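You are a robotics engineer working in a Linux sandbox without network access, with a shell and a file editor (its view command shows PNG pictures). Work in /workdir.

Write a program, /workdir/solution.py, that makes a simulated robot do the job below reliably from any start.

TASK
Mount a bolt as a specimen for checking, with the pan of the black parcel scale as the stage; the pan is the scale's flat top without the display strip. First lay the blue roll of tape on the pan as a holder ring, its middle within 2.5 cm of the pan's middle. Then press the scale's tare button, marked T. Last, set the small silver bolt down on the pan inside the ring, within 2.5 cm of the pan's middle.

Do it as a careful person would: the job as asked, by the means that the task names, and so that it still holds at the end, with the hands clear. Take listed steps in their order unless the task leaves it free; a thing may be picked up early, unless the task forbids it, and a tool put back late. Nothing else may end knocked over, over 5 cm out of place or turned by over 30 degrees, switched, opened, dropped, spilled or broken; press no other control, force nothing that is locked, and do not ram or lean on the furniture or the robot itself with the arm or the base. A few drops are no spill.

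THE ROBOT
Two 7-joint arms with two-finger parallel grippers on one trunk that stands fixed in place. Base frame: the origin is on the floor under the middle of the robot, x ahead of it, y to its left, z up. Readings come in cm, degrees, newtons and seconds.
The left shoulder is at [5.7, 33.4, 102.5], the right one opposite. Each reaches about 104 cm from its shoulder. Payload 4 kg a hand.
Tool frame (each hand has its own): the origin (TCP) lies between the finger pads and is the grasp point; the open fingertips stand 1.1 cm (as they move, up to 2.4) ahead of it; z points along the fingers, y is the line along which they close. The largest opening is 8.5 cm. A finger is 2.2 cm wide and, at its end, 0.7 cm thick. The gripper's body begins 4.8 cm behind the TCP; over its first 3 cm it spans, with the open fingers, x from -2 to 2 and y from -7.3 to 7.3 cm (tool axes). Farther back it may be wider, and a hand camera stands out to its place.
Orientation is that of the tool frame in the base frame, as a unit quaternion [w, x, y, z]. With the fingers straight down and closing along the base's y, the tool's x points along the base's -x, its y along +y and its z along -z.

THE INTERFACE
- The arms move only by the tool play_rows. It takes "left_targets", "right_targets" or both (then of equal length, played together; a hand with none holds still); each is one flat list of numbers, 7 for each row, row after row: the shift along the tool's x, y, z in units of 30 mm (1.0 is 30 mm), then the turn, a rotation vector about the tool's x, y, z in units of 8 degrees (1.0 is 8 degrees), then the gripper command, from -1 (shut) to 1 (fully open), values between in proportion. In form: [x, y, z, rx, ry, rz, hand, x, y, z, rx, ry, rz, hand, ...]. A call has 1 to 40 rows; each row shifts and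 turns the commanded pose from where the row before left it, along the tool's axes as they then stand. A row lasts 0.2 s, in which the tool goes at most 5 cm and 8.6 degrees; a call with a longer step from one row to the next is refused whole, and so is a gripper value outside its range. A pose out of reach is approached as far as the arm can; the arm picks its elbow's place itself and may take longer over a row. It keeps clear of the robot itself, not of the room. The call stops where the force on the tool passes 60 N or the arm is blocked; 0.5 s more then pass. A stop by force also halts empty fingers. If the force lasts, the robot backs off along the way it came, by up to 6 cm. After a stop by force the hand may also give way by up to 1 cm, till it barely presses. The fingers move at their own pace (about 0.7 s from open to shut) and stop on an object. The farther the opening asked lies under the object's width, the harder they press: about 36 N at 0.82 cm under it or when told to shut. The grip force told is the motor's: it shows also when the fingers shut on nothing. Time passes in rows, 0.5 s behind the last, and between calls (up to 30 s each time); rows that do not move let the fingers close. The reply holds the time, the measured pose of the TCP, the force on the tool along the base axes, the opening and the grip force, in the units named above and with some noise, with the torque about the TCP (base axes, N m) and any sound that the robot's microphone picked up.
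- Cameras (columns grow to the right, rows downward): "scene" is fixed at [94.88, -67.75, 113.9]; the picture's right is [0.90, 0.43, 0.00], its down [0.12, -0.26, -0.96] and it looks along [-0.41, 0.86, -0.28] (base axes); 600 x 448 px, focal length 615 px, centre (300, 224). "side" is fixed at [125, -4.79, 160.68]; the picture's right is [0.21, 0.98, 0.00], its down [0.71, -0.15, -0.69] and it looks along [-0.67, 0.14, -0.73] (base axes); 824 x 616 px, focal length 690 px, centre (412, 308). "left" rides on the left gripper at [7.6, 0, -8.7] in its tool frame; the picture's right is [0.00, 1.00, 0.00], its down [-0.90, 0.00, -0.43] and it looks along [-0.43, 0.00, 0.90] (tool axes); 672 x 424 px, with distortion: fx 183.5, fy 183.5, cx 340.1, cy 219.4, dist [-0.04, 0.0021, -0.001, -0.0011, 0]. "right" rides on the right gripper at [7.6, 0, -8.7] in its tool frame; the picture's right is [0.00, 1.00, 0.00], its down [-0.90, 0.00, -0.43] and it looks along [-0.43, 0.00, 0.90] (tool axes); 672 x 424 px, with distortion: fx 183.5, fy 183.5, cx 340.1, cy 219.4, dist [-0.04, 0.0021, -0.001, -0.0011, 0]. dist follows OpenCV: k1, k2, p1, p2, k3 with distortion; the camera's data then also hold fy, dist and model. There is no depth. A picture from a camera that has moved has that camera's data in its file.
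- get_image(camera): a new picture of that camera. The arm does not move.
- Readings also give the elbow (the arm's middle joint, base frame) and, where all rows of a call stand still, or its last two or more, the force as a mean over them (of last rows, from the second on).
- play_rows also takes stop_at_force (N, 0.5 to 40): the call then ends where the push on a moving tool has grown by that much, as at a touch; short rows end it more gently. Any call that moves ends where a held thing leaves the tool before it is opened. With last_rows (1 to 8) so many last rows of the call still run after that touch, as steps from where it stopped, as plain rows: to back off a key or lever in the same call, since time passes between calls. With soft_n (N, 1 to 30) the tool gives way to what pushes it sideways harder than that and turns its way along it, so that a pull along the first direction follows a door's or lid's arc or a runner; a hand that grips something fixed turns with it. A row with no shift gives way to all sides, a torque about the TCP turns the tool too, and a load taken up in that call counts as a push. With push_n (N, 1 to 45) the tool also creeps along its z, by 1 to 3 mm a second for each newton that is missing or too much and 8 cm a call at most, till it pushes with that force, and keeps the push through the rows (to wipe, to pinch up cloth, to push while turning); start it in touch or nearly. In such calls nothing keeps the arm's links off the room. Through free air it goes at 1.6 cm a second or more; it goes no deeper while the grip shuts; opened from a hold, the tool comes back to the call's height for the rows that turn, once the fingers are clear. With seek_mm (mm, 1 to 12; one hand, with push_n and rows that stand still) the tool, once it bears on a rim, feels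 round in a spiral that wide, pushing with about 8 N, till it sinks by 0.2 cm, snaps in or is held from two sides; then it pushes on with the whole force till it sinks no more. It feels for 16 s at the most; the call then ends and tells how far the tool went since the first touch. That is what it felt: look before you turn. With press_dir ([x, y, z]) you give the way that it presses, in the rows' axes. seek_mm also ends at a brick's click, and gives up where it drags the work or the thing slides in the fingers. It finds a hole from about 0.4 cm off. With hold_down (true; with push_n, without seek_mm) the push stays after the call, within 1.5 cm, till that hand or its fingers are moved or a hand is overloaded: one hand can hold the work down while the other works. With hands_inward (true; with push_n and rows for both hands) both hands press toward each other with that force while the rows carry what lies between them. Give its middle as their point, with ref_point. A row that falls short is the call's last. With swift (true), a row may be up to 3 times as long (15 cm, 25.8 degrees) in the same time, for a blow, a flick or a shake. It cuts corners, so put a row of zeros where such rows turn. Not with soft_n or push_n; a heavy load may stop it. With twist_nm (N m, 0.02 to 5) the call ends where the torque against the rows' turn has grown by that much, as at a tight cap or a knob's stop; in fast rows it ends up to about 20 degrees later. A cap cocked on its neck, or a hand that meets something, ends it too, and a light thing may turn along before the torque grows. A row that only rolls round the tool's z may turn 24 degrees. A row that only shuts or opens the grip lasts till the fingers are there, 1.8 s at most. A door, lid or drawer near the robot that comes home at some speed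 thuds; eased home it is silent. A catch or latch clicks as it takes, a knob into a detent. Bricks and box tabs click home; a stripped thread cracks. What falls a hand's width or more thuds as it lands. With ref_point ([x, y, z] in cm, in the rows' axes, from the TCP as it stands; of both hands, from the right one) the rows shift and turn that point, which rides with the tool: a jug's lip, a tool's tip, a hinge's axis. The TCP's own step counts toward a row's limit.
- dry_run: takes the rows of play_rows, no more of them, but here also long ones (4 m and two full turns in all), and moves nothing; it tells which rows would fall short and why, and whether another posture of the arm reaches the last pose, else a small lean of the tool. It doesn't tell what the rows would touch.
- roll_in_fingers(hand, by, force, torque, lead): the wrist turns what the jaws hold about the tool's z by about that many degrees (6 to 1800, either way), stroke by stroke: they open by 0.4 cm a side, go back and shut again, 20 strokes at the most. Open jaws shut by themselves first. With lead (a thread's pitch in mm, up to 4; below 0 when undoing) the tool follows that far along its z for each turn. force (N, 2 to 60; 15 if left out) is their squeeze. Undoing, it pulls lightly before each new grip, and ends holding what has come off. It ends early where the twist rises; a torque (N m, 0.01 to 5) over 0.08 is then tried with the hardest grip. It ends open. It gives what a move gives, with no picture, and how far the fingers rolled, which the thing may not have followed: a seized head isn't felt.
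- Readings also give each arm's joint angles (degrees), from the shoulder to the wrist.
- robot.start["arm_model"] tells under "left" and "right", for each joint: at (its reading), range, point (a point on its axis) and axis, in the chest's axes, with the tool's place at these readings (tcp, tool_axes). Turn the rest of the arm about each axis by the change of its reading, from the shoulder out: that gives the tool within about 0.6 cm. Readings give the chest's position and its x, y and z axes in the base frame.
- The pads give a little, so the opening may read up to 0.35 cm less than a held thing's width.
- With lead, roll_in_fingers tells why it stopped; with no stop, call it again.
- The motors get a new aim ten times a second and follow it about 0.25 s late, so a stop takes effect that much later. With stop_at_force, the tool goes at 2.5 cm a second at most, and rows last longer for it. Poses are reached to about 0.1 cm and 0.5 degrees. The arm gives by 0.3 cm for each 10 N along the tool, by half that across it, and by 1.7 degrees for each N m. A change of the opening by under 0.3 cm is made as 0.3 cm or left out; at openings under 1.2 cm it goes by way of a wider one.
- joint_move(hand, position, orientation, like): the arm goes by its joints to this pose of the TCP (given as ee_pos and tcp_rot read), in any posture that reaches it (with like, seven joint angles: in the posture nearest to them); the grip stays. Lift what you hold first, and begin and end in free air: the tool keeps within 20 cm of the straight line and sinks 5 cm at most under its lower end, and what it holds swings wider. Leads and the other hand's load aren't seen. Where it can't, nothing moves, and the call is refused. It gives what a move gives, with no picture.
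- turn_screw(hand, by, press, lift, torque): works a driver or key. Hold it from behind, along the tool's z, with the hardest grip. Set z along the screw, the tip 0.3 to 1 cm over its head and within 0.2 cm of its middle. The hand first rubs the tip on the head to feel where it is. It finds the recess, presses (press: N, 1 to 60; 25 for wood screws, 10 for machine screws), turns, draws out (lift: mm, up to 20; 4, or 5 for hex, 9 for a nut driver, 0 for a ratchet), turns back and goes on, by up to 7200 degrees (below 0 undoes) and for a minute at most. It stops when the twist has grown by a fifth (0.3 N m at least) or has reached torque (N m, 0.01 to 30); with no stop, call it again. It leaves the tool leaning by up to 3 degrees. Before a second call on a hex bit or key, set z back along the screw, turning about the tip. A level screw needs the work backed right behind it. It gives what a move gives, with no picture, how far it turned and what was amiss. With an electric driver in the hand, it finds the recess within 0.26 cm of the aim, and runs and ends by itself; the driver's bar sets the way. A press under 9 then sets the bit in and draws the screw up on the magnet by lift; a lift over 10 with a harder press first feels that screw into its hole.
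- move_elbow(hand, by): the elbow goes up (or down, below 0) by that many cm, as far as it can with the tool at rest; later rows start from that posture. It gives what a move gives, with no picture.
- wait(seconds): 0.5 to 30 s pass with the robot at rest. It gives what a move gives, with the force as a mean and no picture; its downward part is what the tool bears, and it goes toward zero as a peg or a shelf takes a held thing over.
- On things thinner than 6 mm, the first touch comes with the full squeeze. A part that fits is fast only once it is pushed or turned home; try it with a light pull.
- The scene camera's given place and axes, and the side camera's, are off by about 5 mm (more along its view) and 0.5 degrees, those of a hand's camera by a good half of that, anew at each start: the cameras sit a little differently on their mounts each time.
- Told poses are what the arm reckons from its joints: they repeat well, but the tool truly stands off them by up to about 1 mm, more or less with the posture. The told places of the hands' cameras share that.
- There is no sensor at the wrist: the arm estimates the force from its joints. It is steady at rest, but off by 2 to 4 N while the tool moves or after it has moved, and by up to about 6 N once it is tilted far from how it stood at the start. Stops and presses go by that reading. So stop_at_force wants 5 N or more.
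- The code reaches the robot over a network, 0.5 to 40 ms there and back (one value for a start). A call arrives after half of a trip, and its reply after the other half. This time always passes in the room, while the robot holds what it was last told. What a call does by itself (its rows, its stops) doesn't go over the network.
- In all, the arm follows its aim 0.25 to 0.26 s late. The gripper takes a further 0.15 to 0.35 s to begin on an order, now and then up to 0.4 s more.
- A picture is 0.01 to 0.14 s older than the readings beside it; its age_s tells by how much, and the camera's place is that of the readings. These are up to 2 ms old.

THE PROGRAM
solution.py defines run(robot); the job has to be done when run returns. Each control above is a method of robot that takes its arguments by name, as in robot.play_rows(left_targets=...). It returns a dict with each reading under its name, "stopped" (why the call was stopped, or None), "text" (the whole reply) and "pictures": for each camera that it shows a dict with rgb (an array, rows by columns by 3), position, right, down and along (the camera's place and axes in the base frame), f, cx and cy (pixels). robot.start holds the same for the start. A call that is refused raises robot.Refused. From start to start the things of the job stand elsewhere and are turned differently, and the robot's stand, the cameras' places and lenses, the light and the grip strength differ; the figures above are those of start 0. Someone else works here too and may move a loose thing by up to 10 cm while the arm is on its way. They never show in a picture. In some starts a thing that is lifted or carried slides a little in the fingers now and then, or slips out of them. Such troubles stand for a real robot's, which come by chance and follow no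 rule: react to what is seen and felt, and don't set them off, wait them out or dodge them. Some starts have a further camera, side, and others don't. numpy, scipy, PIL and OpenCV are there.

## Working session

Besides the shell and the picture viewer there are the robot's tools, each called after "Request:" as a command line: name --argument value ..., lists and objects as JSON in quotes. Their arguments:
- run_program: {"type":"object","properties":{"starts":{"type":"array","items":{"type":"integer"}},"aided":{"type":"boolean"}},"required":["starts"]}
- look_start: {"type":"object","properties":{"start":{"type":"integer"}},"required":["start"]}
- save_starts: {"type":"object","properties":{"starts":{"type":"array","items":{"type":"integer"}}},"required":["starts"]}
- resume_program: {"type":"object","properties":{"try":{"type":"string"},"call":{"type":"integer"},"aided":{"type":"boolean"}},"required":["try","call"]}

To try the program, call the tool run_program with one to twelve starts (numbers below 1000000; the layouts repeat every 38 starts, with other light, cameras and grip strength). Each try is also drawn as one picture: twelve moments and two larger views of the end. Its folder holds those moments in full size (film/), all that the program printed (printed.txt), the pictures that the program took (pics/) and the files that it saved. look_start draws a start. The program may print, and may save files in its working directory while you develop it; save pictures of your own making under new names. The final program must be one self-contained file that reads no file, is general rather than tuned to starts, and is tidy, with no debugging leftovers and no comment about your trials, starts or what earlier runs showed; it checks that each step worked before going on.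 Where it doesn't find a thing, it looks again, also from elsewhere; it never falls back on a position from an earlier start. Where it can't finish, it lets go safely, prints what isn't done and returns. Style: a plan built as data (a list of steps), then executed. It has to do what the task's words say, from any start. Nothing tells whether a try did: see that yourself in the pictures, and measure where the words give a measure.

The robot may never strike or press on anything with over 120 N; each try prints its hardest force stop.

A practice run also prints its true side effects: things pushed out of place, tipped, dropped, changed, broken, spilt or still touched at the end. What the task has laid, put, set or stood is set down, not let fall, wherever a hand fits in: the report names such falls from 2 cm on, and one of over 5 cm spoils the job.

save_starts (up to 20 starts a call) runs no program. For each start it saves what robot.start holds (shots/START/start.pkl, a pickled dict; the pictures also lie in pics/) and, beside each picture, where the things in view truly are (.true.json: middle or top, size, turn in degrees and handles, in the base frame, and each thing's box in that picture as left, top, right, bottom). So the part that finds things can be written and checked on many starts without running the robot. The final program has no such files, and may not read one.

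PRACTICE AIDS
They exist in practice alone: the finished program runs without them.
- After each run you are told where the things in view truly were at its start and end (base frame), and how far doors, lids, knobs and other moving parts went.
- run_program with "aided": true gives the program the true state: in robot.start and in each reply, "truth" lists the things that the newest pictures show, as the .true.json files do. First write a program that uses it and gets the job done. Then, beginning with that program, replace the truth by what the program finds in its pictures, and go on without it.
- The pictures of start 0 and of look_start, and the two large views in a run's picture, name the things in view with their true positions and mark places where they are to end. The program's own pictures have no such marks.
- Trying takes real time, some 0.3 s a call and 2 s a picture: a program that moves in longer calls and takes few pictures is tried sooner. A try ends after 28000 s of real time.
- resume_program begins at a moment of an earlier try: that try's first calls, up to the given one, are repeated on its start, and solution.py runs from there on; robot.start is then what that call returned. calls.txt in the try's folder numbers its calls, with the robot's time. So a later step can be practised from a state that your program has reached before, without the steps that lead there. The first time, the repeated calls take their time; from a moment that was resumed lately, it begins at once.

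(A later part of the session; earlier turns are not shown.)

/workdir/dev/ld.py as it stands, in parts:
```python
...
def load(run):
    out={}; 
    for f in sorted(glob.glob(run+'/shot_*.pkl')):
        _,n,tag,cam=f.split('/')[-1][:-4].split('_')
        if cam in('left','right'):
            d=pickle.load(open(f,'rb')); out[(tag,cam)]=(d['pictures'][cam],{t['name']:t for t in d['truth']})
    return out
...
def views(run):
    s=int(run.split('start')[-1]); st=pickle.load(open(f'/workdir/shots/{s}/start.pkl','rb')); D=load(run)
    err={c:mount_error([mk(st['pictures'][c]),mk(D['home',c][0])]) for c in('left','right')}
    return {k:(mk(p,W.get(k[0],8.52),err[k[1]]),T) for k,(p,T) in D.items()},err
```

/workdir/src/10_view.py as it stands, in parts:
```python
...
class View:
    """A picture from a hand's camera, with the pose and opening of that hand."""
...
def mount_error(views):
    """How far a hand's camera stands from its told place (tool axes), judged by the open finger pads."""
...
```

```bash
cd /workdir && cat src/40_arm.py && cat dev/wrap.py dev/ld.py
```

```text
# ---------------------------------------------------------------- the arms

class Setback(Exception):
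    """Something didn't go as planned; the step is begun anew from what is then seen."""


def tool_axes(azimuth, tilt):
    """Fingers down and leaning toward an azimuth, closing level, with the camera on the far side."""
    lean = np.radians(tilt)
    z = np.sin(lean) * heading(azimuth) - np.cos(lean) * UP
    x = np.cos(lean) * heading(azimuth) + np.sin(lean) * UP
    return np.column_stack([x, np.cross(z, x), z])


@dataclass
class Pose:
    tcp: np.ndarray
    tool: np.ndarray

    @classmethod
    def with_corner_at(cls, corner, tool, opening):
        """The pose with the fingertips' lower edge at this place."""
        return cls(corner - tool @ (-PAD_HALF_WIDTH, 0, tip_ahead(opening)), tool)

    def shifted(self, shift):
        return Pose(self.tcp + shift, self.tool)

    def at_height(self, height):
        return self.shifted((height - self.tcp[2]) * UP)

    def gripper(self, opening):
        """Points all over the fingers and the links behind them."""
        y, z = opening / 2, tip_ahead(opening)
        sections = [(y + np.interp(back, (0, 1.4, 3.7, 4.1), (PAD_THICKNESS, 1.2, 1.3, 2.8)), z - back)
                    for back in np.arange(0, 5.0, 0.4)]
        points = [(x, side * across, ahead) for outer, ahead in sections for across in (y, outer)
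                  for x in np.linspace(-PAD_HALF_WIDTH, PAD_HALF_WIDTH, 3) for side in (-1, 1)]
        return self.tcp + np.array(points) @ self.tool.T


class Arm:
    HAND_LENGTH, REACH = 33.4, 70.5  # from the wrist to the TCP, and from the shoulder to the wrist
    CAMERA = np.array([7.6, 0.0, -8.7])
    POSTURE = [0, 10, 0, 100, 0, 40, 0]  # elbow up, wrist unwound

    def __init__(self, robot, side):
        self.robot, self.side, self.reading = robot, side, robot.start
        outward = 1 if side == "left" else -1
        self.shoulder = np.array([5.7, 33.4 * outward, 102.5])
        self.lookout = Pose(np.array([50.0, 29.0 * outward, 108.0]), tool_axes(0, 30))
        self.asked = OPEN
        self.open_views, self.mount_error = [], np.zeros(3)

    @property
    def pose(self):
        w, x, y, z = self.reading[f"{self.side}_tcp_rot"]
        return Pose(np.array(self.reading[f"{self.side}_ee_pos"], float), Rotation.from_quat([x, y, z, w]).as_matrix())

    @property
    def opening(self):
        return float(self.reading[f"{self.side}_grip_width"])

    @property
    def parked(self):
        return np.linalg.norm(self.pose.tcp - self.lookout.tcp) < 1

    def azimuth(self, place):
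        offset = place - self.shoulder
        return float(np.degrees(np.arctan2(offset[1], offset[0])))

    def reaches(self, pose):
        return np.linalg.norm(pose.tcp - self.HAND_LENGTH * pose.tool[:, 2] - self.shoulder) < self.REACH

    def unwind(self):
        """Goes to the lookout in the posture from which the whole table is reached."""
        x, y, z, w = Rotation.from_matrix(self.lookout.tool).as_quat().tolist()
        self.reading = self.robot.joint_move(hand=self.side, position=self.lookout.tcp.tolist(),
                                             orientation=[w, x, y, z], like=self.POSTURE)

    def play(self, rows, **options):
        targets = [float(number) for row in rows for number in (*row, 2 * self.asked / OPEN - 1)]
        self.reading = self.robot.play_rows(**{f"{self.side}_targets": targets}, **options)

    def grip(self, opening):
        self.asked = min(opening, OPEN)
        self.play([np.zeros(6)])

    def move(self, legs, touch=None):
        """Goes in straight lines through (pose, cm a row). With touch (N), tells whether it met something."""
        rows, pose = [], self.pose
        for goal, pace in legs:
            turn = Rotation.from_matrix(pose.tool.T @ goal.tool).as_rotvec()
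            shift = goal.tcp - pose.tcp
            count = int(np.ceil(max(np.linalg.norm(shift) / pace, np.degrees(np.linalg.norm(turn)) / 7.5, 0.1)))
            for i in range(count):
                axes = pose.tool @ Rotation.from_rotvec(turn * i / count).as_matrix()
                rows.append(np.concatenate([axes.T @ shift / 3, np.degrees(turn) / 8]) / count)
            pose = goal
        for first in range(0, len(rows), 40):
            self.play(rows[first:first + 40], **({"stop_at_force": touch} if touch else {}))
            stopped = self.reading["stopped"]
            if stopped and touch and "left the tool" not in stopped:
                return True
            if stopped:
                raise Setback(f"the {self.side} hand was {stopped.split(';')[0]}")
        if np.linalg.norm(self.pose.tcp - pose.tcp) > 0.5:
            if not touch:
                raise Setback(f"the {self.side} hand fell short of its aim")
            return True
        return False

    def view(self):
        """A new picture. Those with open fingers also tell how the camera sits on its mount."""
        if self.asked > 0 and abs(self.opening - self.asked) > 0.35:
            self.grip(self.asked)
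        picture, pose = self.robot.get_image(camera=self.side)["pictures"][self.side], self.pose
        if self.opening > OPEN - 0.2 and len(self.open_views) < 4:
            self.open_views.append(View(picture, pose.tcp, pose.tool, self.opening))
            self.mount_error = mount_error(self.open_views)
        return View(picture, pose.tcp, pose.tool, self.opening, self.mount_error)


# ---------------------------------------------------------------- grasps

@dataclass
class Grasp:
    """A way to take a thing. With the thing level, the hand leans by tilt; anchor is its place in tool axes."""
    arm: Arm
    pose: Pose
    tilt: float
    opening: float
    widths: tuple
    anchor: np.ndarray

    def over(self, place, tool=None):
        """The pose that has the held thing at this place."""
        tool = tool_axes(self.arm.azimuth(place), self.tilt) if tool is None else tool
        return Pose(place - tool @ self.anchor, tool)


def grasp_at(arm, thing, tool, tilt, corner, opening, widths):
    pose = Pose.with_corner_at(corner, tool, widths[0])
    return Grasp(arm, pose, tilt, opening, widths, tool.T @ (thing.place - pose.tcp))


def ring_grasps(arm, ring, tilt):
    """Pinches of the roll's wall, one finger in the hole, each with a measure of its awkwardness."""
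    lean = np.radians(tilt)
    set_back = PAD_HALF_WIDTH * np.cos(lean) - 1.0 * np.tan(lean)
    for turn, side in product((0, -20, 20, -45, 45), (1, -1)):
        azimuth = arm.azimuth(ring.place) + turn
        corner = ring.place + ring.axes @ (4.6 * side * heading(azimuth + 90) - set_back * heading(azimuth) + 0.6 * UP)
        inward = side * arm.shoulder[1] < 0
        yield (grasp_at(arm, ring, ring.axes @ tool_axes(azimuth, tilt), tilt, corner, 4.3, (1.3, 3.0)),
               0.4 * abs(turn) + 2 * inward)


def bolt_grasps(arm, bolt, tilt):
    """Pinches of a standing bolt's shaft, or of a lying one across it or end to end."""
    straight = arm.azimuth(bolt.place)
    if bolt.lying is None:
        height, set_back = 0.75, np.clip(1.1 * (45 - tilt) / 35, 0.15, 1.1)
        ways = [(turn, 3.0, (0.3, 1.4), 0) for turn in range(-90, 91, 15)]
    else:
        height, set_back = 0.15, np.clip(0.35 / np.tan(np.radians(2 * tilt)), 0.0, 0.7)
        ways = [((bolt.lying + angle + askew - straight + 180) % 360 - 180, opening, (0.3, 2.4), cost + 0.6 * abs(askew))
                for angle, opening, cost in ((0, 3.0, 0), (180, 3.0, 0), (90, 3.9, 15), (270, 3.9, 15))
                for askew in (0, -15, 15)]
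    for (turn, opening, widths, cost), narrower in product(ways, (0.0, 0.9)):
        if abs(turn) <= 90:
            azimuth = straight + turn
            corner = bolt.place + height * UP - set_back * heading(azimuth)
            yield (grasp_at(arm, bolt, tool_axes(azimuth, tilt), tilt, corner, opening - narrower, widths),
                   cost + 0.3 * abs(turn) + 10 * narrower)


def choose_grasp(arms, thing, target, obstacles):
    """The handiest grasp that reaches both the thing and its target and keeps the fingers off the obstacles."""
    grasps = ring_grasps if isinstance(thing, Ring) else bolt_grasps
    options = []
    for arm, tilt in product(arms, range(15, 52, 3)):
        for grasp, cost in grasps(arm, thing, tilt):
            ends = (grasp.pose, grasp.over(target))
            if all(arm.reaches(pose.shifted(rise * UP)) for pose in ends for rise in (0, 7)):
                fingers = grasp.pose.gripper(grasp.opening)
                overlap = max((obstacle.depth(fingers).max() for obstacle in obstacles), default=-1.0)
                if overlap < 0:
                    distance = apart(thing.place, arm.shoulder)
                    options.append((cost + tilt + distance + 80 * max(overlap + 0.5, 0), grasp))
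    return min(options, key=lambda option: option[0], default=(0, None))[1]


# ---- DEV LOGGING
import pickle as _pk, traceback as _tb, time as _tm
np.set_printoptions(suppress=True, linewidth=220, precision=2)
_log=open('log.txt','w')
def L(*a): print(*a,file=_log,flush=True)
def _fmt(x):
    if isinstance(x,Ring): return f'Ring{x.place} lean {x.lean:.1f}'
    if isinstance(x,Bolt): return f'Bolt{x.place} {x.lying}'
    if isinstance(x,Scale): return f'Scale pan{x.pan} {x.yaw:.1f}'
    if isinstance(x,Grasp): return f'Grasp {x.arm.side} tilt {x.tilt} open {x.opening} az {np.degrees(np.arctan2(x.pose.tool[1,0],x.pose.tool[0,0])):.0f} tcp {x.pose.tcp}'
    return str(x)
class _Spy:
    def __init__(s,r): s._r=r; s.n=0; s.start=r.start; s.Refused=r.Refused
    def __getattr__(s,name):
        f=getattr(s._r,name)
        def g(**k):
            o=f(**k); s.n+=1
            if name=='get_image':
                T=o.get('truth') or []
                L(f'  #{s.n} image',k['camera'],[(t['name'][:7],t.get('centre'),t.get('tilt'),t.get('yaw')) for t in T if t['name'] in('masking tape','bolt','parcel scale')])
            else:
                h=k.get('hand') or [x for x in k if x.endswith('targets')][0].split('_')[0]
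                extra=[l[:110] for l in o['text'].split('\n') if not l.startswith(('left_','right_','chest','time_s')) and 'joints allow' not in l]
                L(f'  #{s.n} {name}',h,len(k.get(h+'_targets',[]))//7,'touch',k.get('stop_at_force'),'t',o['time_s'],o[h+'_ee_pos'],'F',o[h+'_force'],'w',o[h+'_grip_width'],'J',[round(j) for j in o[h+'_joint angles']],extra)
            return o
        return g
def _trace(cls,name,post=None):
    f=getattr(cls,name) if cls else globals()[name]
    def g(*a,**k):
        if not post: L(name,[_fmt(x) for x in a[1:] if not callable(x)])
        r=f(*a,**k)
        if post: L('   ',name,'->',post(a,r))
        return r
    g.__name__=name
    setattr(cls,name,g) if cls else globals().__setitem__(name,g)
_trace(Job,'observe',lambda a,r:f'{_fmt(a[0].scale)} {_fmt(a[0].ring)} err {[x.mount_error for x in a[0].arms]}')
for _n in('spot_bolt','plan_grasp','lower_to_touch','read_zero'): _trace(Job,_n,lambda a,r:_fmt(r))
for _n in('find_button','reading_width','find_scale'): _trace(None,_n,lambda a,r:_fmt(r))
for _n in('look_at','pick_up','carry','put_down','let_go','park'): _trace(Job,_n)
_view=Arm.view; _views=[]
def _v(self):
    v=_view(self); _views.append((self.robot.n,self.side,{k:(x.astype(np.uint8) if k=='rgb' else x) for k,x in v.__dict__.items()})); return v
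Arm.view=_v
_attempt=attempt
def attempt(robot,action,job):
    L('==',action.__name__); r=_attempt(robot,action,job)
    if not r: L('== FAILED')
    return r
_run=run
def run(robot):
    try: _run(_Spy(robot))
    except Exception: L(_tb.format_exc()); print(_tb.format_exc()[-900:])
    finally: _pk.dump(_views,open('views.pkl','wb'))
import pickle,glob,json,sys,numpy as np,cv2
from scipy.spatial.transform import Rotation as Rot
exec(''.join(open(f).read() for f in sorted(glob.glob('/workdir/src/*.py'))))
CAMROT=np.array([[0,1,0],[-0.9026,0,-0.4305],[-0.4305,0,0.9026]])
def toolpose(p):
    A=np.array([p['right'],p['down'],p['along']]); M=A.T@CAMROT
    u,_,vt=np.linalg.svd(M); M=u@vt
    return np.array(p['position'])-M@np.array([7.6,0,-8.7]),M
W={'tape2':4.25,'tapelift':1.96,'tapeover':1.96,'bolt2':3.0,'boltlift':.56,'boltover':.56}
def load(run):
    out={}; 
    for f in sorted(glob.glob(run+'/shot_*.pkl')):
        _,n,tag,cam=f.split('/')[-1][:-4].split('_')
        if cam in('left','right'):
            d=pickle.load(open(f,'rb')); out[(tag,cam)]=(d['pictures'][cam],{t['name']:t for t in d['truth']})
    return out
def mk(p,w=8.52,err=(0,0,0)): return View(p,*toolpose(p),w,err)
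def runs(): return sorted(glob.glob('/workdir/runs/005_start*'),key=lambda s:int(s.split('start')[-1]))
def views(run):
    s=int(run.split('start')[-1]); st=pickle.load(open(f'/workdir/shots/{s}/start.pkl','rb')); D=load(run)
    err={c:mount_error([mk(st['pictures'][c]),mk(D['home',c][0])]) for c in('left','right')}
    return {k:(mk(p,W.get(k[0],8.52),err[k[1]]),T) for k,(p,T) in D.items()},err
```

```bash
cd /workdir && cat src/50_job.py
```

```text
# ---------------------------------------------------------------- the job

class Job:
    """What is known of the table, the checks of the plan's steps and the actions that bring them about."""
    RING_TOLERANCE, BOLT_TOLERANCE = 1.8, 2.0  # the task's 2.5 cm, less what a picture may be off
    ONE_DIGIT_WIDTH = 3.3  # of the display's writing, with its unit
    PRESS_FORCES = (12, 18, 28, 40)

    def __init__(self, robot):
        self.arms = [Arm(robot, "left"), Arm(robot, "right")]
        self.arm = None  # the one that is out over the table
        self.table = self.scale = self.ring = self.bolt = None
        self.held = self.grasp = None  # the thing in the hand, as it lay before, and how it is held
        self.set_down = set()  # the kinds of things that left the hand on purpose when last held
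        self.bolt_home = None
        self.tared = False
        self.failed_presses = 0

    # ------------------------------------------------------------ checks

    def scale_is_found(self):
        return self.scale is not None

    def ring_is_laid(self):
        return (Ring in self.set_down and self.ring is not None and self.ring.lean < 4
                and apart(self.ring.place, self.scale.pan) < self.RING_TOLERANCE)

    def scale_is_tared(self):
        return self.tared and self.ring_is_laid()

    def bolt_is_on_scale(self):
        return self.bolt is not None and self.scale.inside(self.bolt.place) > 0

    def bolt_waits_its_turn(self):
        if self.scale_is_tared() or not self.bolt_is_on_scale():
            return True
        return not self.ring_is_laid() and self.plan_grasp(self.bolt, self.bolt.place) is None

    def bolt_is_set(self):
        return (Bolt in self.set_down and self.bolt_is_on_scale() and self.ring is not None
                and apart(self.bolt.place, self.scale.pan) < self.BOLT_TOLERANCE
                and apart(self.bolt.place, self.ring.place) < Ring.HOLE - 0.8)

    def hands_are_clear(self):
        return all(arm.parked for arm in self.arms)

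    # ------------------------------------------------------------ looking

    def observe(self, *arms):
        """Takes pictures and brings the ring and the scale up to date, as far as they are in view."""
        views = [arm.view() for arm in arms or [self.arm]]
        if isinstance(self.held, Ring):
            self.follow_held_ring(views)
        else:
            ring = self.ring and fit_ring(views, self.ring, self.scale) or find_ring(views, self.scale)
            if ring or self.ring and any(view.shows(self.ring.rim(Ring.OUTER)) > 0.8 for view in views):
                self.ring = ring
        scale = (fit_scale(views, self.scale, self.ring, height_firmness=300)
                 or find_scale(views, self.table, self.ring))
        if scale:
            self.scale, self.table = scale, scale.table
        elif any(view.shows(self.scale.edge()[0]) > 0.8 for view in views):
            self.scale = None
            raise Setback("the scale is not where it was")
        return views

    def follow_held_ring(self, views):
        """Finds how the roll hangs in the fingers."""
        pose = self.arm.pose
        normal = pose.tool @ tool_axes(0, self.grasp.tilt).T @ UP
        expected = Ring(pose.tcp + pose.tool @ self.grasp.anchor + Ring.HEIGHT * normal, -normal[:2])
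        self.ring = fit_ring(views, expected, reaches=(12, 8, 5, 3, 2, 2)) or expected
        self.grasp.anchor = pose.tool.T @ (self.ring.place - pose.tcp)

    def look_at(self, place, back=6.0, height=22.0):
        """Brings the nearer hand's camera over a place, some way back toward the robot, and observes."""
        def poses(arm):
            azimuth = arm.azimuth(place)
            camera = np.array([*place[:2], self.table + height]) - back * heading(azimuth)
            for tilt in np.arange(max(15.0, np.degrees(np.arctan2(back, height))), 56.0, 2.0):
                tool = tool_axes(azimuth, tilt)
                pose = Pose(camera - tool @ Arm.CAMERA, tool)
                if arm.reaches(pose):
                    yield apart(place, arm.shoulder) - 4 * (arm is self.arm) + 0.1 * tilt, arm, pose

        options = [option for arm in self.arms for option in poses(arm)]
        if not options:
            return self.look_at(place, back + 5, height)
        _, arm, pose = min(options, key=lambda option: option[0])
        self.travel(arm, pose, OPEN)
        return self.observe()

    def search(self, spot, last_seen, name):
        """Looks from one place after another until spot(views) finds the thing right under a camera."""
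        places = [(last_seen.place, 7, 22), (last_seen.place, 0, 24)] if last_seen else []
        places += [(self.scale.pan, 2, 26)]
        places += [(self.scale.top + (x, y, 0), 4, 28) for y in (-18, 18) for x in (-10, 4)]
        for place, back, height in places:
            thing = spot(self.look_at(place, back, height))
            if thing and apart(thing.place, place) > 6:
                thing = spot(self.look_at(thing.place, back))
            if thing:
                return thing
        raise Setback(f"the {name} is not to be seen")

    def spot_ring(self, views):
        seen = self.ring and any(view.shows(self.ring.rim(Ring.OUTER)) > 0.4 for view in views)
        return self.ring if seen else None

    def spot_bolt(self, views):
        near = self.bolt and find_bolt(views, self.scale, self.ring, self.bolt.place, (6, 6))
        bolt = near or find_bolt(views, self.scale, self.ring)
        self.bolt = bolt or self.bolt
        return bolt

    # ------------------------------------------------------------ moving

    def travel(self, arm, goal, opening):
        """Takes an empty hand up, across and down to a pose; the other hand makes way first."""
        if self.arm not in (None, arm):
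            self.park()
        self.arm, here = arm, arm.pose
        safe = self.table + 10
        if here.tcp[2] < safe:
            arm.move([(here.at_height(safe), 3.0)])
        arm.asked = opening
        arm.move([(goal.at_height(max(goal.tcp[2], safe)), 4.5), (goal, 2.5)])

    def park(self):
        if self.arm:
            self.travel(self.arm, self.arm.lookout, OPEN)
            self.arm = None

    def lower_to_touch(self, pose, force=6):
        """Comes straight down on a pose, slowly at the end, until the hand meets something."""
        for _ in range(3):
            before = self.arm.pose.tcp[2]
            near = pose.at_height(min(before, pose.tcp[2] + 0.8))
            if not self.arm.move([(pose.at_height(before), 0.5), (near, 0.4), (pose.shifted(-0.9 * UP), 0.2)], force):
                raise Setback("the hand met nothing where it should have")
            height = self.arm.pose.tcp[2]
            if height < pose.tcp[2] + 0.5 or height > before - 0.15:
                break
        return height - pose.tcp[2]

    def plan_grasp(self, thing, target):
        others = [other for other in (self.scale, self.ring, self.bolt) if other and type(other) is not type(thing)]
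        if self.scale.inside(thing.place) > 0 and getattr(thing, "lean", 0) < 4:
            others.remove(self.scale)
        return choose_grasp(self.arms, thing, target, others)

    def pick_up(self, thing, spot, target, name):
        """Hovers over the thing, looks whether it is still there, and takes it."""
        for _ in range(5):
            grasp = self.plan_grasp(thing, target)
            if grasp is None:
                raise Setback(f"there is no room to take the {name}")
            self.travel(grasp.arm, grasp.pose.shifted(3.0 * UP), grasp.opening)
            before, thing = thing, spot(self.observe())
            if thing is None:
                raise Setback(f"the {name} is no longer under the hand")
            if thing.is_like(before):
                break
        else:
            raise Setback(f"the {name} doesn't stay where it is seen")
        pose = grasp.pose.shifted(thing.place - before.place)
        if isinstance(thing, Bolt) and thing.lying is not None:
            blocked = self.lower_to_touch(pose) > 0.35
            self.arm.move([(self.arm.pose.shifted(0.2 * UP), 0.3)])
        else:
            blocked = self.arm.move([(pose.shifted(2.6 * UP), 0.5), (pose, 0.5)], 10)
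        if blocked:
            raise Setback(f"the fingers met something on their way to the {name}")
        self.set_down.discard(type(thing))
        self.held, self.grasp = thing, grasp
        self.arm.grip(0)
        self.check_hold()

    def holds(self):
        return self.held is not None and self.grasp.widths[0] < self.arm.opening < self.grasp.widths[1]

    def check_hold(self):
        if not self.holds():
            raise Setback("the hand doesn't hold what it should")

    def carrying_height(self, place):
        """How high the held thing has to be at this place to pass over what is there."""
        ring = isinstance(self.held, Ring)
        radius = Ring.OUTER + 1.5 if ring else 2.4
        tops = [self.table + 0.6]
        if self.scale and self.scale.inside(place) > -radius:
            tops.append(self.scale.top[2] + Scale.BUTTON_HEIGHT)
        if ring and self.bolt and apart(place, self.bolt.place) < radius + 1:
            tops.append(self.bolt.place[2] + Bolt.LENGTH)
        if not ring and self.ring and apart(place, self.ring.top) < radius + Ring.OUTER:
            tops.append(self.ring.rim(Ring.OUTER)[:, 2].max())
        return max(tops) + 0.9 + (Ring.OUTER * np.sin(np.radians(self.ring.lean)) if ring else 0)

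    def carry(self, target, tool=None):
        """Takes the held thing to above a place, no higher than it must."""
        here, goal = self.arm.pose, self.grasp.over(target, tool)
        start = here.tcp + here.tool @ self.grasp.anchor
        shares = np.linspace(0, 1, int(apart(start, target) / 1.5) + 2)
        places = start + shares[:, None] * (target - start)
        needed = np.array([self.carrying_height(place) for place in places])
        places[:, 2] = (needed - np.abs(shares[:, None] - shares) * apart(start, target)).max(1)
        tools = Slerp([0, 1], Rotation.from_matrix([here.tool, goal.tool]))(shares).as_matrix()
        self.arm.move([(self.grasp.over(place, axes), 1.7) for place, axes in zip(places, tools)])
        self.check_hold()

    def put_down(self, place, tool=None):
        """Lowers the held thing until it is borne, lets go and rises."""
        pose = self.grasp.over(place, tool)
        if self.lower_to_touch(pose) > 1.6:
            raise Setback("something is in the way of setting down")
        self.check_hold()
        self.arm.grip(self.arm.opening + 1.7)
        self.set_down.add(type(self.held))
        self.note_place(place)

    def note_place(self, place):
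        """The hand is empty again; its thing is to be looked for here first."""
        if isinstance(self.held, Ring):
            self.ring = Ring(place + Ring.HEIGHT * UP, np.zeros(2))
        else:
            self.bolt = replace(self.held, place=place)
        self.held = None

    def let_go(self):
        """Puts back what the hand still holds, and lifts it clear."""
        if self.holds():
            kind, place, tool = type(self.held), self.held.place, self.grasp.pose.tool
            self.carry(place, tool)
            self.put_down(place, tool)
            self.set_down.discard(kind)
        elif self.held:
            pose = self.arm.pose
            self.note_place(np.array([*(pose.tcp + pose.tool @ self.grasp.anchor)[:2], self.table]))
            self.arm.grip(self.arm.opening + 1.7)
        if self.arm:
            self.arm.move([(self.arm.pose.at_height(max(self.arm.pose.tcp[2], self.table + 10)), 2.5)])

    # ------------------------------------------------------------ actions

    def survey(self):
        """Finds the table and the scale with both hands' cameras, from other places if need be."""
        self.park()
        for arm in self.arms:
            if not arm.parked:
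                arm.unwind()
        for shift in ((0, 0, 0), (3, 0, 10), (-10, 0, 4), (0, 0, 0)):
            for arm in self.arms:
                if np.linalg.norm(arm.pose.tcp - arm.lookout.tcp - shift) > 1:
                    arm.move([(arm.lookout.shifted(shift), 4.5)])
            if not self.scale:
                views = [arm.view() for arm in self.arms]
                self.table = table_height(views)
                self.scale = find_scale(views, self.table, self.ring)
                if self.scale:
                    self.table, self.ring = self.scale.table, find_ring(views, self.scale)
                    self.spot_bolt(views)
            if self.scale and self.hands_are_clear():
                return
        raise Setback("the scale is not to be seen")

    def lay_ring(self):
        ring = self.search(self.spot_ring, self.ring, "ring")
        if self.ring_is_laid():
            return
        self.tared = False
        self.pick_up(ring, self.spot_ring, self.scale.pan, "ring")
        self.carry(ring.place, self.arm.pose.tool)
        self.observe()
        self.carry(self.scale.pan)
        self.observe()
        self.put_down(self.scale.pan)
        self.look_at(self.scale.pan)

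    def read_zero(self):
        """Whether the display is down to one digit; it is read from elsewhere if it can't be made out."""
        for back in (3, 9, -2):
            width = reading_width(self.look_at(self.scale.at(Scale.DISPLAY_AT / 2), back)[0], self.scale)
            if width:
                return width < self.ONE_DIGIT_WIDTH
        raise Setback("the display can't be read")

    def press_tare(self):
        for back in (3, 9, -2):
            view, = self.look_at(self.scale.at(Scale.DISPLAY_AT / 2), back)
            button = find_button(view, self.scale)
            if button is not None:
                break
        else:
            raise Setback("the button marked T is not to be seen")
        if not self.ring_is_laid():
            return
        showed_weight = (reading_width(view, self.scale) or 0) > self.ONE_DIGIT_WIDTH
        poses = (Pose.with_corner_at(button, tool_axes(self.arm.azimuth(button), tilt), 0) for tilt in range(20, 60, 2))
        pose = next((pose for pose in poses if self.arm.reaches(pose.shifted(7 * UP))), None)
        if pose is None:
            raise Setback("the button is out of reach")
        before = self.scale
        self.travel(self.arm, pose.shifted(2.8 * UP), 0)
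        self.observe()
        if apart(self.scale.top, before.top) > 0.5 or not self.ring_is_laid():
            raise Setback("the scale or the ring has been moved")
        self.lower_to_touch(pose, self.PRESS_FORCES[min(self.failed_presses, len(self.PRESS_FORCES) - 1)])
        clicked = "click" in self.arm.reading["text"]
        self.tared = self.read_zero() and (clicked or showed_weight)
        self.failed_presses += not (self.tared or clicked)

    def bolt_target(self):
        """Between the ring's middle and the pan's."""
        return np.array([*(0.6 * self.ring.place + 0.4 * self.scale.pan)[:2], self.scale.pan[2]])

    def check_tared(self):
        if not self.scale_is_tared():
            raise Setback("the ring has been moved")

    def set_bolt(self):
        bolt = self.search(self.spot_bolt, self.bolt, "bolt")
        if self.bolt_is_set() or not self.scale_is_tared():
            return
        self.pick_up(bolt, self.spot_bolt, self.bolt_target(), "bolt")
        if not self.bolt_is_on_scale():
            self.bolt_home = self.held.place
        self.check_tared()
        self.carry(self.bolt_target())
        self.observe()
        self.check_tared()
        self.put_down(self.bolt_target())
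        self.search(self.spot_bolt, self.bolt, "bolt")

    def take_bolt_off(self):
        bolt = self.search(self.spot_bolt, self.bolt, "bolt")
        if self.bolt_waits_its_turn():
            return
        if self.bolt_home is None:
            self.bolt_home = self.scale.at(0, -Scale.HALF_WIDTH - 6) - Scale.HEIGHT * UP
        self.pick_up(bolt, self.spot_bolt, self.bolt_home, "bolt")
        self.carry(self.bolt_home)
        self.put_down(self.bolt_home)

    def withdraw(self):
        self.park()
        self.spot_bolt(self.observe(*self.arms))


# ---------------------------------------------------------------- the plan

@dataclass(frozen=True)
class Step:
    goal: str
    is_done: Callable
    act: Callable


PLAN = [
    Step("find the scale", Job.scale_is_found, Job.survey),
    Step("keep the bolt off the scale until it is tared", Job.bolt_waits_its_turn, Job.take_bolt_off),
    Step("lay the ring on the middle of the pan", Job.ring_is_laid, Job.lay_ring),
    Step("press the tare button", Job.scale_is_tared, Job.press_tare),
    Step("set the bolt down inside the ring", Job.bolt_is_set, Job.set_bolt),
    Step("take the hands clear", Job.hands_are_clear, Job.withdraw),
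]
TRIES_PER_STEP = 7


def attempt(robot, action, job):
    try:
        action(job)
        return True
    except (Setback, robot.Refused) as trouble:
        print(f"{action.__name__.replace('_', ' ')}: {trouble}")
        return False


def run(robot):
    """Always does the first step that isn't done, so a step that has been undone is done again in its order."""
    job, tries = Job(robot), Counter()
    while step := next((step for step in PLAN if not step.is_done(job)), None):
        tries[step] += 1
        if tries[step] > TRIES_PER_STEP:
            attempt(robot, Job.park, job)
            print("Not done: " + "; ".join(later.goal for later in PLAN[PLAN.index(step):-1] or [step]))
            return
        if not attempt(robot, step.act, job):
            attempt(robot, Job.let_go, job)
    print(f"Done: the ring is {apart(job.ring.place, job.scale.pan):.1f} cm and the bolt "
          f"{apart(job.bolt.place, job.scale.pan):.1f} cm from the middle of the tared pan.")
```

```bash
cd /workdir && cut -c1-260 runs/007_start42/log.txt | head -90
```

```text
== survey
park []
  #1 joint_move left 0 touch None t 8.7 [50.01, 28.96, 107.98] F [0.6, 0.2, -0.9] w 8.53 J [-3, -1, -10, 109, 5, 43, -10] []
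  #2 joint_move right 0 touch None t 16.9 [49.99, -28.96, 108.03] F [-1.6, 0.1, -0.9] w 8.53 J [-16, -1, -24, 109, 5, 43, -10] []
  #3 image left [('masking', [60.0, 13.0, 81.2], 0, -90.0), ('bolt', [60.0, -24.0, 81.0], 0, -90.0), ('parcel ', [65.0, -7.0, 80.9], 0, -90.0)]
  #4 image right [('masking', [60.0, 13.0, 81.2], 0, -90.0), ('bolt', [60.0, -24.0, 81.0], 0, -90.0), ('parcel ', [65.0, -7.0, 80.9], 0, -90.0)]
    find_scale -> Scale pan[66.83 -6.96 81.69] 0.0
    spot_bolt -> Bolt[ 60.   -23.88  79.89] None
== lay_ring
look_at ['[60.01 13.03 80.2 ]', '7', '22']
  #5 play_rows left 6 touch None t 19.9 [49.19, 17.09, 91.26] F [0.6, 1.1, 0.9] w 8.53 J [8, 20, -16, 114, 11, 29, -10] []
  #6 image left [('masking', [60.0, 13.0, 81.2], 0, -90.0), ('bolt', [60.0, -24.0, 81.0], 0, -90.0), ('parcel ', [65.0, -7.0, 80.9], 0, -90.0)]
    observe -> Scale pan[66.91 -7.61 81.7 ] -0.0 Ring[60.07 12.75 80.63] lean 0.2 err [array([ 0.31,  0.06, -0.13]), array([ 0.15, -0.15, -0.13])]
pick_up ['Ring[60.07 12.75 80.63] lean 0.2', '[66.91 -7.61 81.7 ]', 'ring']
    plan_grasp -> Grasp left tilt 15 open 4.3 az -21 tcp [61.36 17.19 83.89]
  #7 play_rows left 5 touch None t 21.6 [61.38, 17.16, 86.96] F [0.5, 2.0, 2.1] w 4.28 J [6, 38, -14, 92, 12, 38, -4] []
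  #8 image left [('masking', [60.0, 13.0, 81.2], 0, -90.0), ('bolt', [60.0, -24.0, 81.0], 0, -90.0), ('parcel ', [65.0, -7.0, 80.9], 0, -90.0)]
    observe -> Scale pan[66.52 -7.7  81.71] 0.1 Ring[60.13 12.7  80.59] lean 0.4 err [array([ 0.31,  0.06, -0.13]), array([ 0.15, -0.15, -0.13])]
  #9 play_rows left 8 touch 10 t 23.9 [61.42, 17.14, 83.8] F [0.0, 0.6, 1.6] w 4.28 J [7, 40, -13, 93, 13, 33, -5] []
  #10 play_rows left 1 touch None t 25.3 [61.42, 17.15, 83.86] F [0.1, 1.4, 0.7] w 1.93 J [7, 40, -13, 93, 13, 33, -5] []
carry ['[60.07 12.75 80.63]', '[[ 0.9  -0.36  0.24]\n [-0.35 -0.93 -0.09]\n [ 0.26  0.   -0.97]]']
  #11 play_rows left 2 touch None t 26.2 [61.46, 17.17, 84.67] F [2.0, 1.6, -1.6] w 1.93 J [6, 40, -14, 93, 13, 34, -4] []
  #12 image left [('masking', [60.3, 12.7, 82.1], 0, -86.0), ('bolt', [60.0, -24.0, 81.0], 0, -90.0), ('parcel ', [65.0, -7.0, 80.9], 0, -90.0)]
    observe -> Scale pan[66.45 -7.78 81.71] 0.2 Ring[60.44 12.37 81.39] lean 0.3 err [array([ 0.31,  0.06, -0.13]), array([ 0.15, -0.15, -0.13])]
carry ['[66.45 -7.78 81.71]']
  #13 play_rows left 17 touch None t 30.3 [68.48, -3.38, 86.26] F [0.7, 2.8, -1.7] w 1.93 J [24, 56, -15, 53, 14, 57, -3] []
  #14 image left [('masking', [66.4, -7.5, 83.7], 0, -99.0), ('bolt', [60.0, -24.0, 81.0], 0, -90.0), ('parcel ', [65.0, -7.0, 80.9], 0, -90.0)]
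    find_scale -> None
    observe -> Scale pan[66.45 -7.78 81.71] 0.2 Ring[66.44 -7.79 83.  ] lean 0.6 err [array([ 0.31,  0.06, -0.13]), array([ 0.15, -0.15, -0.13])]
put_down ['[66.45 -7.78 81.71]']
  #15 play_rows left 12 touch 6 t 32.4 [68.59, -3.37, 85.68] F [0.2, 1.9, 1.6] w 1.93 J [24, 57, -15, 54, 14, 56, -2] ['stopped in row 7 (left hand): the force on the tool changed by as much as was asked; the commanded pose now li']
  #16 play_rows left 11 touch 6 t 34.4 [68.56, -3.36, 85.68] F [0.4, 0.3, -0.4] w 1.93 J [24, 57, -15, 53, 14, 56, -3] ['stopped in row 8 (left hand): the force on the tool changed by as much as was asked; the commanded pose now li']
    lower_to_touch -> 0.7214202715305476
  #17 play_rows left 1 touch None t 35.6 [68.47, -3.33, 85.66] F [0.9, -0.5, -1.1] w 3.65 J [24, 57, -15, 54, 14, 56, -3] []
look_at ['[66.45 -7.78 81.71]']
park []
  #18 play_rows left 2 touch None t 36.5 [68.49, -3.35, 89.85] F [0.3, 1.2, 0.3] w 3.65 J [24, 55, -15, 50, 13, 62, -2] []
  #19 play_rows left 11 touch None t 39.4 [50.01, 28.98, 108.09] F [1.0, 0.7, 0.1] w 8.53 J [4, -2, -4, 109, 6, 42, -11] []
  #20 play_rows right 7 touch None t 41.4 [56.23, -11.95, 91.64] F [-2.4, 0.1, 0.0] w 8.53 J [5, 32, -27, 95, 21, 42, -17] []
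  #21 image right [('masking', [66.4, -7.4, 83.0], 0, -99.0), ('bolt', [60.0, -24.0, 81.0], 0, -90.0), ('parcel ', [65.0, -7.0, 80.9], 0, -90.0)]
    observe -> Scale pan[66.82 -7.   81.71] -0.2 Ring[66.45 -7.42 81.71] lean 0.0 err [array([ 0.31,  0.06, -0.13]), array([ 0.13, -0.17, -0.14])]
== press_tare
look_at ['[60.72 -6.98 81.71]', '3']
  #22 play_rows right 2 touch None t 42.5 [53.49, -10.54, 91.56] F [-1.1, -0.3, -0.7] w 8.53 J [7, 30, -27, 98, 22, 41, -18] []
  #23 image right [('masking', [66.4, -7.4, 83.0], 0, -99.0), ('bolt', [60.0, -24.0, 81.0], 0, -90.0), ('parcel ', [65.0, -7.0, 80.9], 0, -90.0)]
    observe -> Scale pan[66.81 -6.99 81.69] -0.2 Ring[66.46 -7.41 81.71] lean 0.0 err [array([ 0.31,  0.06, -0.13]), array([ 0.13, -0.18, -0.13])]
    find_button -> [ 56.4  -12.48  81.99]
    reading_width -> 4.6000000000000005
  #24 play_rows right 2 touch None t 44.1 [56.52, -12.31, 87.48] F [-0.4, 0.6, 0.3] w 0.0 J [7, 33, -22, 103, 26, 28, -22] []
  #25 image right [('masking', [66.4, -7.4, 83.0], 0, -99.0), ('bolt', [60.0, -24.0, 81.0], 0, -90.0), ('parcel ', [65.0, -7.0, 80.9], 0, -90.0)]
    observe -> Scale pan[66.81 -6.98 81.7 ] -0.1 Ring[66.33 -7.45 81.91] lean 0.5 err [array([ 0.31,  0.06, -0.13]), array([ 0.13, -0.18, -0.13])]
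  #26 play_rows right 16 touch 12 t 48.0 [56.71, -12.44, 84.55] F [-1.6, -1.0, 3.2] w 0.0 J [10, 36, -18, 104, 28, 23, -24] ['heard: click', 'stopped in row 16 (right hand): the force on the tool changed by as much as was asked; the commanded pose now ']
    lower_to_touch -> -0.11470770082374315
look_at ['[60.71 -6.97 81.7 ]', '3']
  #27 play_rows right 2 touch None t 48.9 [56.65, -12.46, 89.76] F [-1.1, -0.8, -0.5] w 0.0 J [6, 31, -23, 101, 24, 32, -20] []
  #28 play_rows right 2 touch None t 50.3 [53.42, -10.44, 91.5] F [-1.2, -0.3, -0.2] w 8.53 J [7, 30, -26, 98, 21, 41, -17] []
  #29 image right [('masking', [66.4, -7.4, 83.0], 0, -99.0), ('bolt', [60.0, -24.0, 81.0], 0, -90.0), ('parcel ', [65.0, -7.0, 80.9], 0, -90.0)]
    observe -> Scale pan[66.78 -7.   81.68] -0.2 Ring[66.42 -7.43 81.7 ] lean 0.0 err [array([ 0.31,  0.06, -0.13]), array([ 0.13, -0.18, -0.12])]
    reading_width -> 2.8000000000000003
    read_zero -> True
== set_bolt
look_at ['[ 60.   -23.88  79.89]', '7', '22']
  #30 play_rows right 5 touch None t 52.0 [48.55, -25.88, 91.24] F [-1.1, 0.8, -0.5] w 8.53 J [-9, 18, -23, 119, 16, 28, -15] []
  #31 image right [('masking', [66.4, -7.4, 83.0], 0, -99.0), ('bolt', [60.0, -24.0, 81.0], 0, -90.0), ('parcel ', [65.0, -7.0, 80.9], 0, -90.0)]
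    observe -> Scale pan[66.81 -6.92 81.68] -0.2 Ring[66.42 -7.25 81.68] lean 0.0 err [array([ 0.31,  0.06, -0.13]), array([ 0.13, -0.18, -0.12])]
    spot_bolt -> Bolt[ 60.04 -23.96  79.88] None
pick_up ['Bolt[ 60.04 -23.96  79.88] None', '[66.58 -7.12 81.68]', 'bolt']
    plan_grasp -> Grasp right tilt 15 open 3.0 az 10 tcp [ 59.53 -24.05  83.28]
  #32 play_rows right 5 touch None t 53.9 [59.61, -24.0, 86.32] F [-1.1, -0.6, 0.0] w 2.95 J [-4, 36, -20, 98, 21, 34, -17] []
  #33 image right [('masking', [66.4, -7.4, 83.0], 0, -99.0), ('bolt', [60.0, -24.0, 81.0], 0, -90.0), ('parcel ', [65.0, -7.0, 80.9], 0, -90.0)]
    observe -> Scale pan[66.83 -6.92 81.75] -0.1 Ring[66.41 -7.49 81.9 ] lean 0.1 err [array([ 0.31,  0.06, -0.13]), array([ 0.13, -0.18, -0.12])]
    spot_bolt -> Bolt[ 60.   -23.96  79.95] None
  #34 play_rows right 7 touch 10 t 55.9 [59.4, -24.07, 83.3] F [-0.9, -0.3, 1.0] w 2.95 J [-2, 38, -18, 100, 22, 30, -19] []
  #35 play_rows right 1 touch None t 57.2 [59.5, -24.07, 83.29] F [-1.0, -0.4, 0.8] w 0.55 J [-2, 38, -17, 101, 23, 29, -19] []
carry ['[66.57 -7.26 81.75]']
  #36 play_rows right 16 touch None t 61.0 [66.1, -7.53, 88.69] F [-1.5, -0.8, 0.5] w 0.55 J [12, 46, -22, 72, 21, 51, -14] []
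  #37 image right [('masking', [66.4, -7.4, 83.0], 0, -99.0), ('bolt', [66.6, -7.4, 86.4], 1, -78.0), ('parcel ', [65.0, -7.0, 80.9], 0, -90.0)]
    observe -> Scale pan[66.82 -6.98 81.69] -0.1 Ring[66.44 -7.41 81.75] lean 0.0 err [array([ 0.31,  0.06, -0.13]), array([ 0.13, -0.18, -0.12])]
put_down ['[66.59 -7.24 81.69]']
  #38 play_rows right 17 touch 6 t 64.9 [66.17, -7.42, 85.09] F [-0.5, 0.2, 1.1] w 0.55 J [12, 49, -22, 75, 23, 45, -15] ['stopped in row 17 (right hand): the force on the tool changed by as much as was asked; the commanded pose now ']
    lower_to_touch -> -0.011079132811943282
  #39 play_rows right 1 touch None t 66.1 [66.16, -7.42, 85.08] F [-0.4, 0.2, 0.7] w 2.27 J [12, 49, -22, 75, 23, 45, -15] []
look_at ['[66.59 -7.24 81.69]', '7', '22']
  #40 play_rows right 2 touch None t 67.0 [66.12, -7.38, 89.86] F [-1.5, -0.4, -0.2] w 2.27 J [11, 45, -23, 72, 21, 51, -13] []
  #41 play_rows right 4 touch None t 68.8 [55.94, -11.84, 91.34] F [-1.2, -0.4, 1.0] w 8.47 J [7, 30, -23, 98, 20, 38, -17] []
  #42 image right [('masking', [66.4, -7.4, 83.0], 0, -99.0), ('bolt', [66.6, -7.2, 82.8], 0, -79.0), ('parcel ', [65.0, -7.0, 80.9], 0, -90.0)]
    observe -> Scale pan[66.82 -6.98 81.68] -0.2 Ring[66.44 -7.4  81.69] lean 0.0 err [array([ 0.31,  0.06, -0.13]), array([ 0.13, -0.18, -0.12])]
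    spot_bolt -> Bolt[66.63 -7.12 81.68] None
== withdraw
park []
```

```bash
cd /workdir && for s in 38 39 40 41 42 43 44 45 46 47 48 49; do echo $s $(grep 'observe ->' runs/007_start$s/log.txt | tail -1 | sed 's/.*err//'); done; cat runs/007_start42/printed.txt; ls runs/007_start42 runs/007_start42/pics
```

```text
38 [array([-0.09, -0.05, -0.09]), array([ 0.17, -0.08, 0.42])]
39 [array([-0.58, -0.09, 0.72]), array([ 0.19, -0.01, 0.08])]
40 [array([ 0.4 , 0.14, -0.15]), array([ 0.31, -0.24, -0.65])]
41 [array([ 0.22, -0.07, 0.06]), array([0.02, 0.04, 0.58])]
42 [array([-0.02, -0.12, 0.32]), array([ 0.13, -0.18, -0.12])]
43 [array([ 0.02, -0.35, 0.04]), array([-0.13, 0.13, 0.19])]
44 [array([ 0.01, 0.14, -0.44]), array([ 0.11, -0.13, 0.05])]
45 [array([ 0.15, -0.27, 0.05]), array([-0.11, 0.12, -0.4 ])]
46 [array([0.24, 0.04, 0.24]), array([ 0.24, -0.28, 0.05])]
47 [array([ 0.45, -0.02, -0.03]), array([ 0.4 , -0.32, 0.35])]
48 [array([-0. , -0.21, 0.08]), array([ 0.14, 0.22, -0.48])]
49 [array([-0.16, -0.09, 0.49]), array([ 0.35, 0.11, -0.86])]
Done: the ring is 0.6 cm and the bolt 0.1 cm from the middle of the tared pan.
runs/007_start42:
calls.txt
film
film.png
log.txt
pics
printed.txt
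solution.py
views.pkl

runs/007_start42/pics:
000_left.json
000_left.png
000_right.json
000_right.png
000_scene.json
000_scene.png
000_side.json
000_side.png
005_left.json
005_left.png
006_right.json
006_right.png
008_left.json
008_left.png
010_left.json
010_left.png
015_left.json
015_left.png
018_left.json
018_left.png
027_right.json
027_right.png
029_right.json
029_right.png
031_right.json
031_right.png
036_right.json
036_right.png
038_right.json
038_right.png
041_right.json
041_right.png
046_right.json
046_right.png
052_right.json
052_right.png
054_left.json
054_left.png
055_right.json
055_right.png
```

```bash
cd /workdir && cat > dev/vw.py <<'EOF'
import pickle,glob,json,sys,re,ast,numpy as np,cv2
exec(''.join(open(f).read() for f in sorted(glob.glob('/workdir/src/*.py'))))
np.set_printoptions(suppress=True,precision=2,linewidth=200)
def loadviews(run):
    """list of (n, side, view with told position, used error, truth)"""
    log=open(run+'/log.txt').read()
    tr={int(m[1]):ast.literal_eval(m[2]) for m in re.finditer(r'#(\d+) image \w+ (\[.*\])',log)}
    out=[]
    for n,side,d in pickle.load(open(run+'/views.pkl','rb')):
        v=View.__new__(View); v.__dict__.update(d); v.rgb=v.rgb.astype(np.float32)
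        out.append((n,side,v,{t[0]:t[1:] for t in tr.get(n,[])}))
    return out
def told(v):
    w=View.__new__(View); w.__dict__.update({k:x for k,x in v.__dict__.items() if k in('rgb','tcp','tool','opening','axes','focal','centre','dist')})
    w.position=v.tcp+v.tool@np.array([7.6,0,-8.7]); return w
def witherr(v,e):
    w=told(v); w.position=w.position+v.tool@np.asarray(e); return w
EOF
cat > dev/t9.py <<'EOF'
exec(open('/workdir/dev/vw.py').read())
V=loadviews('runs/007_start42')
L=[(n,v) for n,s,v,T in V if s=='left']
for n,v in L: print(n,v.opening,v.tool.T@(v.position-v.tcp))
op=[told(v) for n,v in L if v.opening>8.3]
for v in op: print(mount_error([v]))
print(mount_error(op))
tiles=[]
for v in op:
    im=cv2.resize(v.rgb.astype(np.uint8)[200:424,140:540],None,fx=2,fy=2,interpolation=cv2.INTER_CUBIC)
    tiles.append(im)
cv2.imwrite('v/a.png',np.vstack(tiles)[...,::-1])
EOF
python dev/t9.py; cat runs/007_start42/pics/005_left.json | head -50
```

```text
3 8.53 [ 7.56 -0.11 -8.38]
6 8.53 [ 7.91  0.06 -8.88]
8 4.28 [ 7.91  0.09 -8.87]
12 1.93 [ 7.9   0.09 -8.87]
14 1.93 [ 7.89  0.06 -8.88]
44 8.53 [ 7.6  -0.06 -8.37]
[-0.03 -0.1   0.31]
[ 0.78  0.3  -0.79]
[-0.04 -0.08  0.33]
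[-0.01 -0.08  0.3 ]
{"position": [52.25, 28.9, 119.32], "right": [-0.0029, -1.0, -0.004], "down": [-0.9972, 0.0032, -0.0751], "along": [0.0751, 0.0038, -0.9972], "f": 183.5, "cx": 340.1, "cy": 219.4, "fy": 183.5, "dist": [-0.04, 0.0021, -0.001, -0.0011, 0], "model": "radial", "age_s": 0.039}
```

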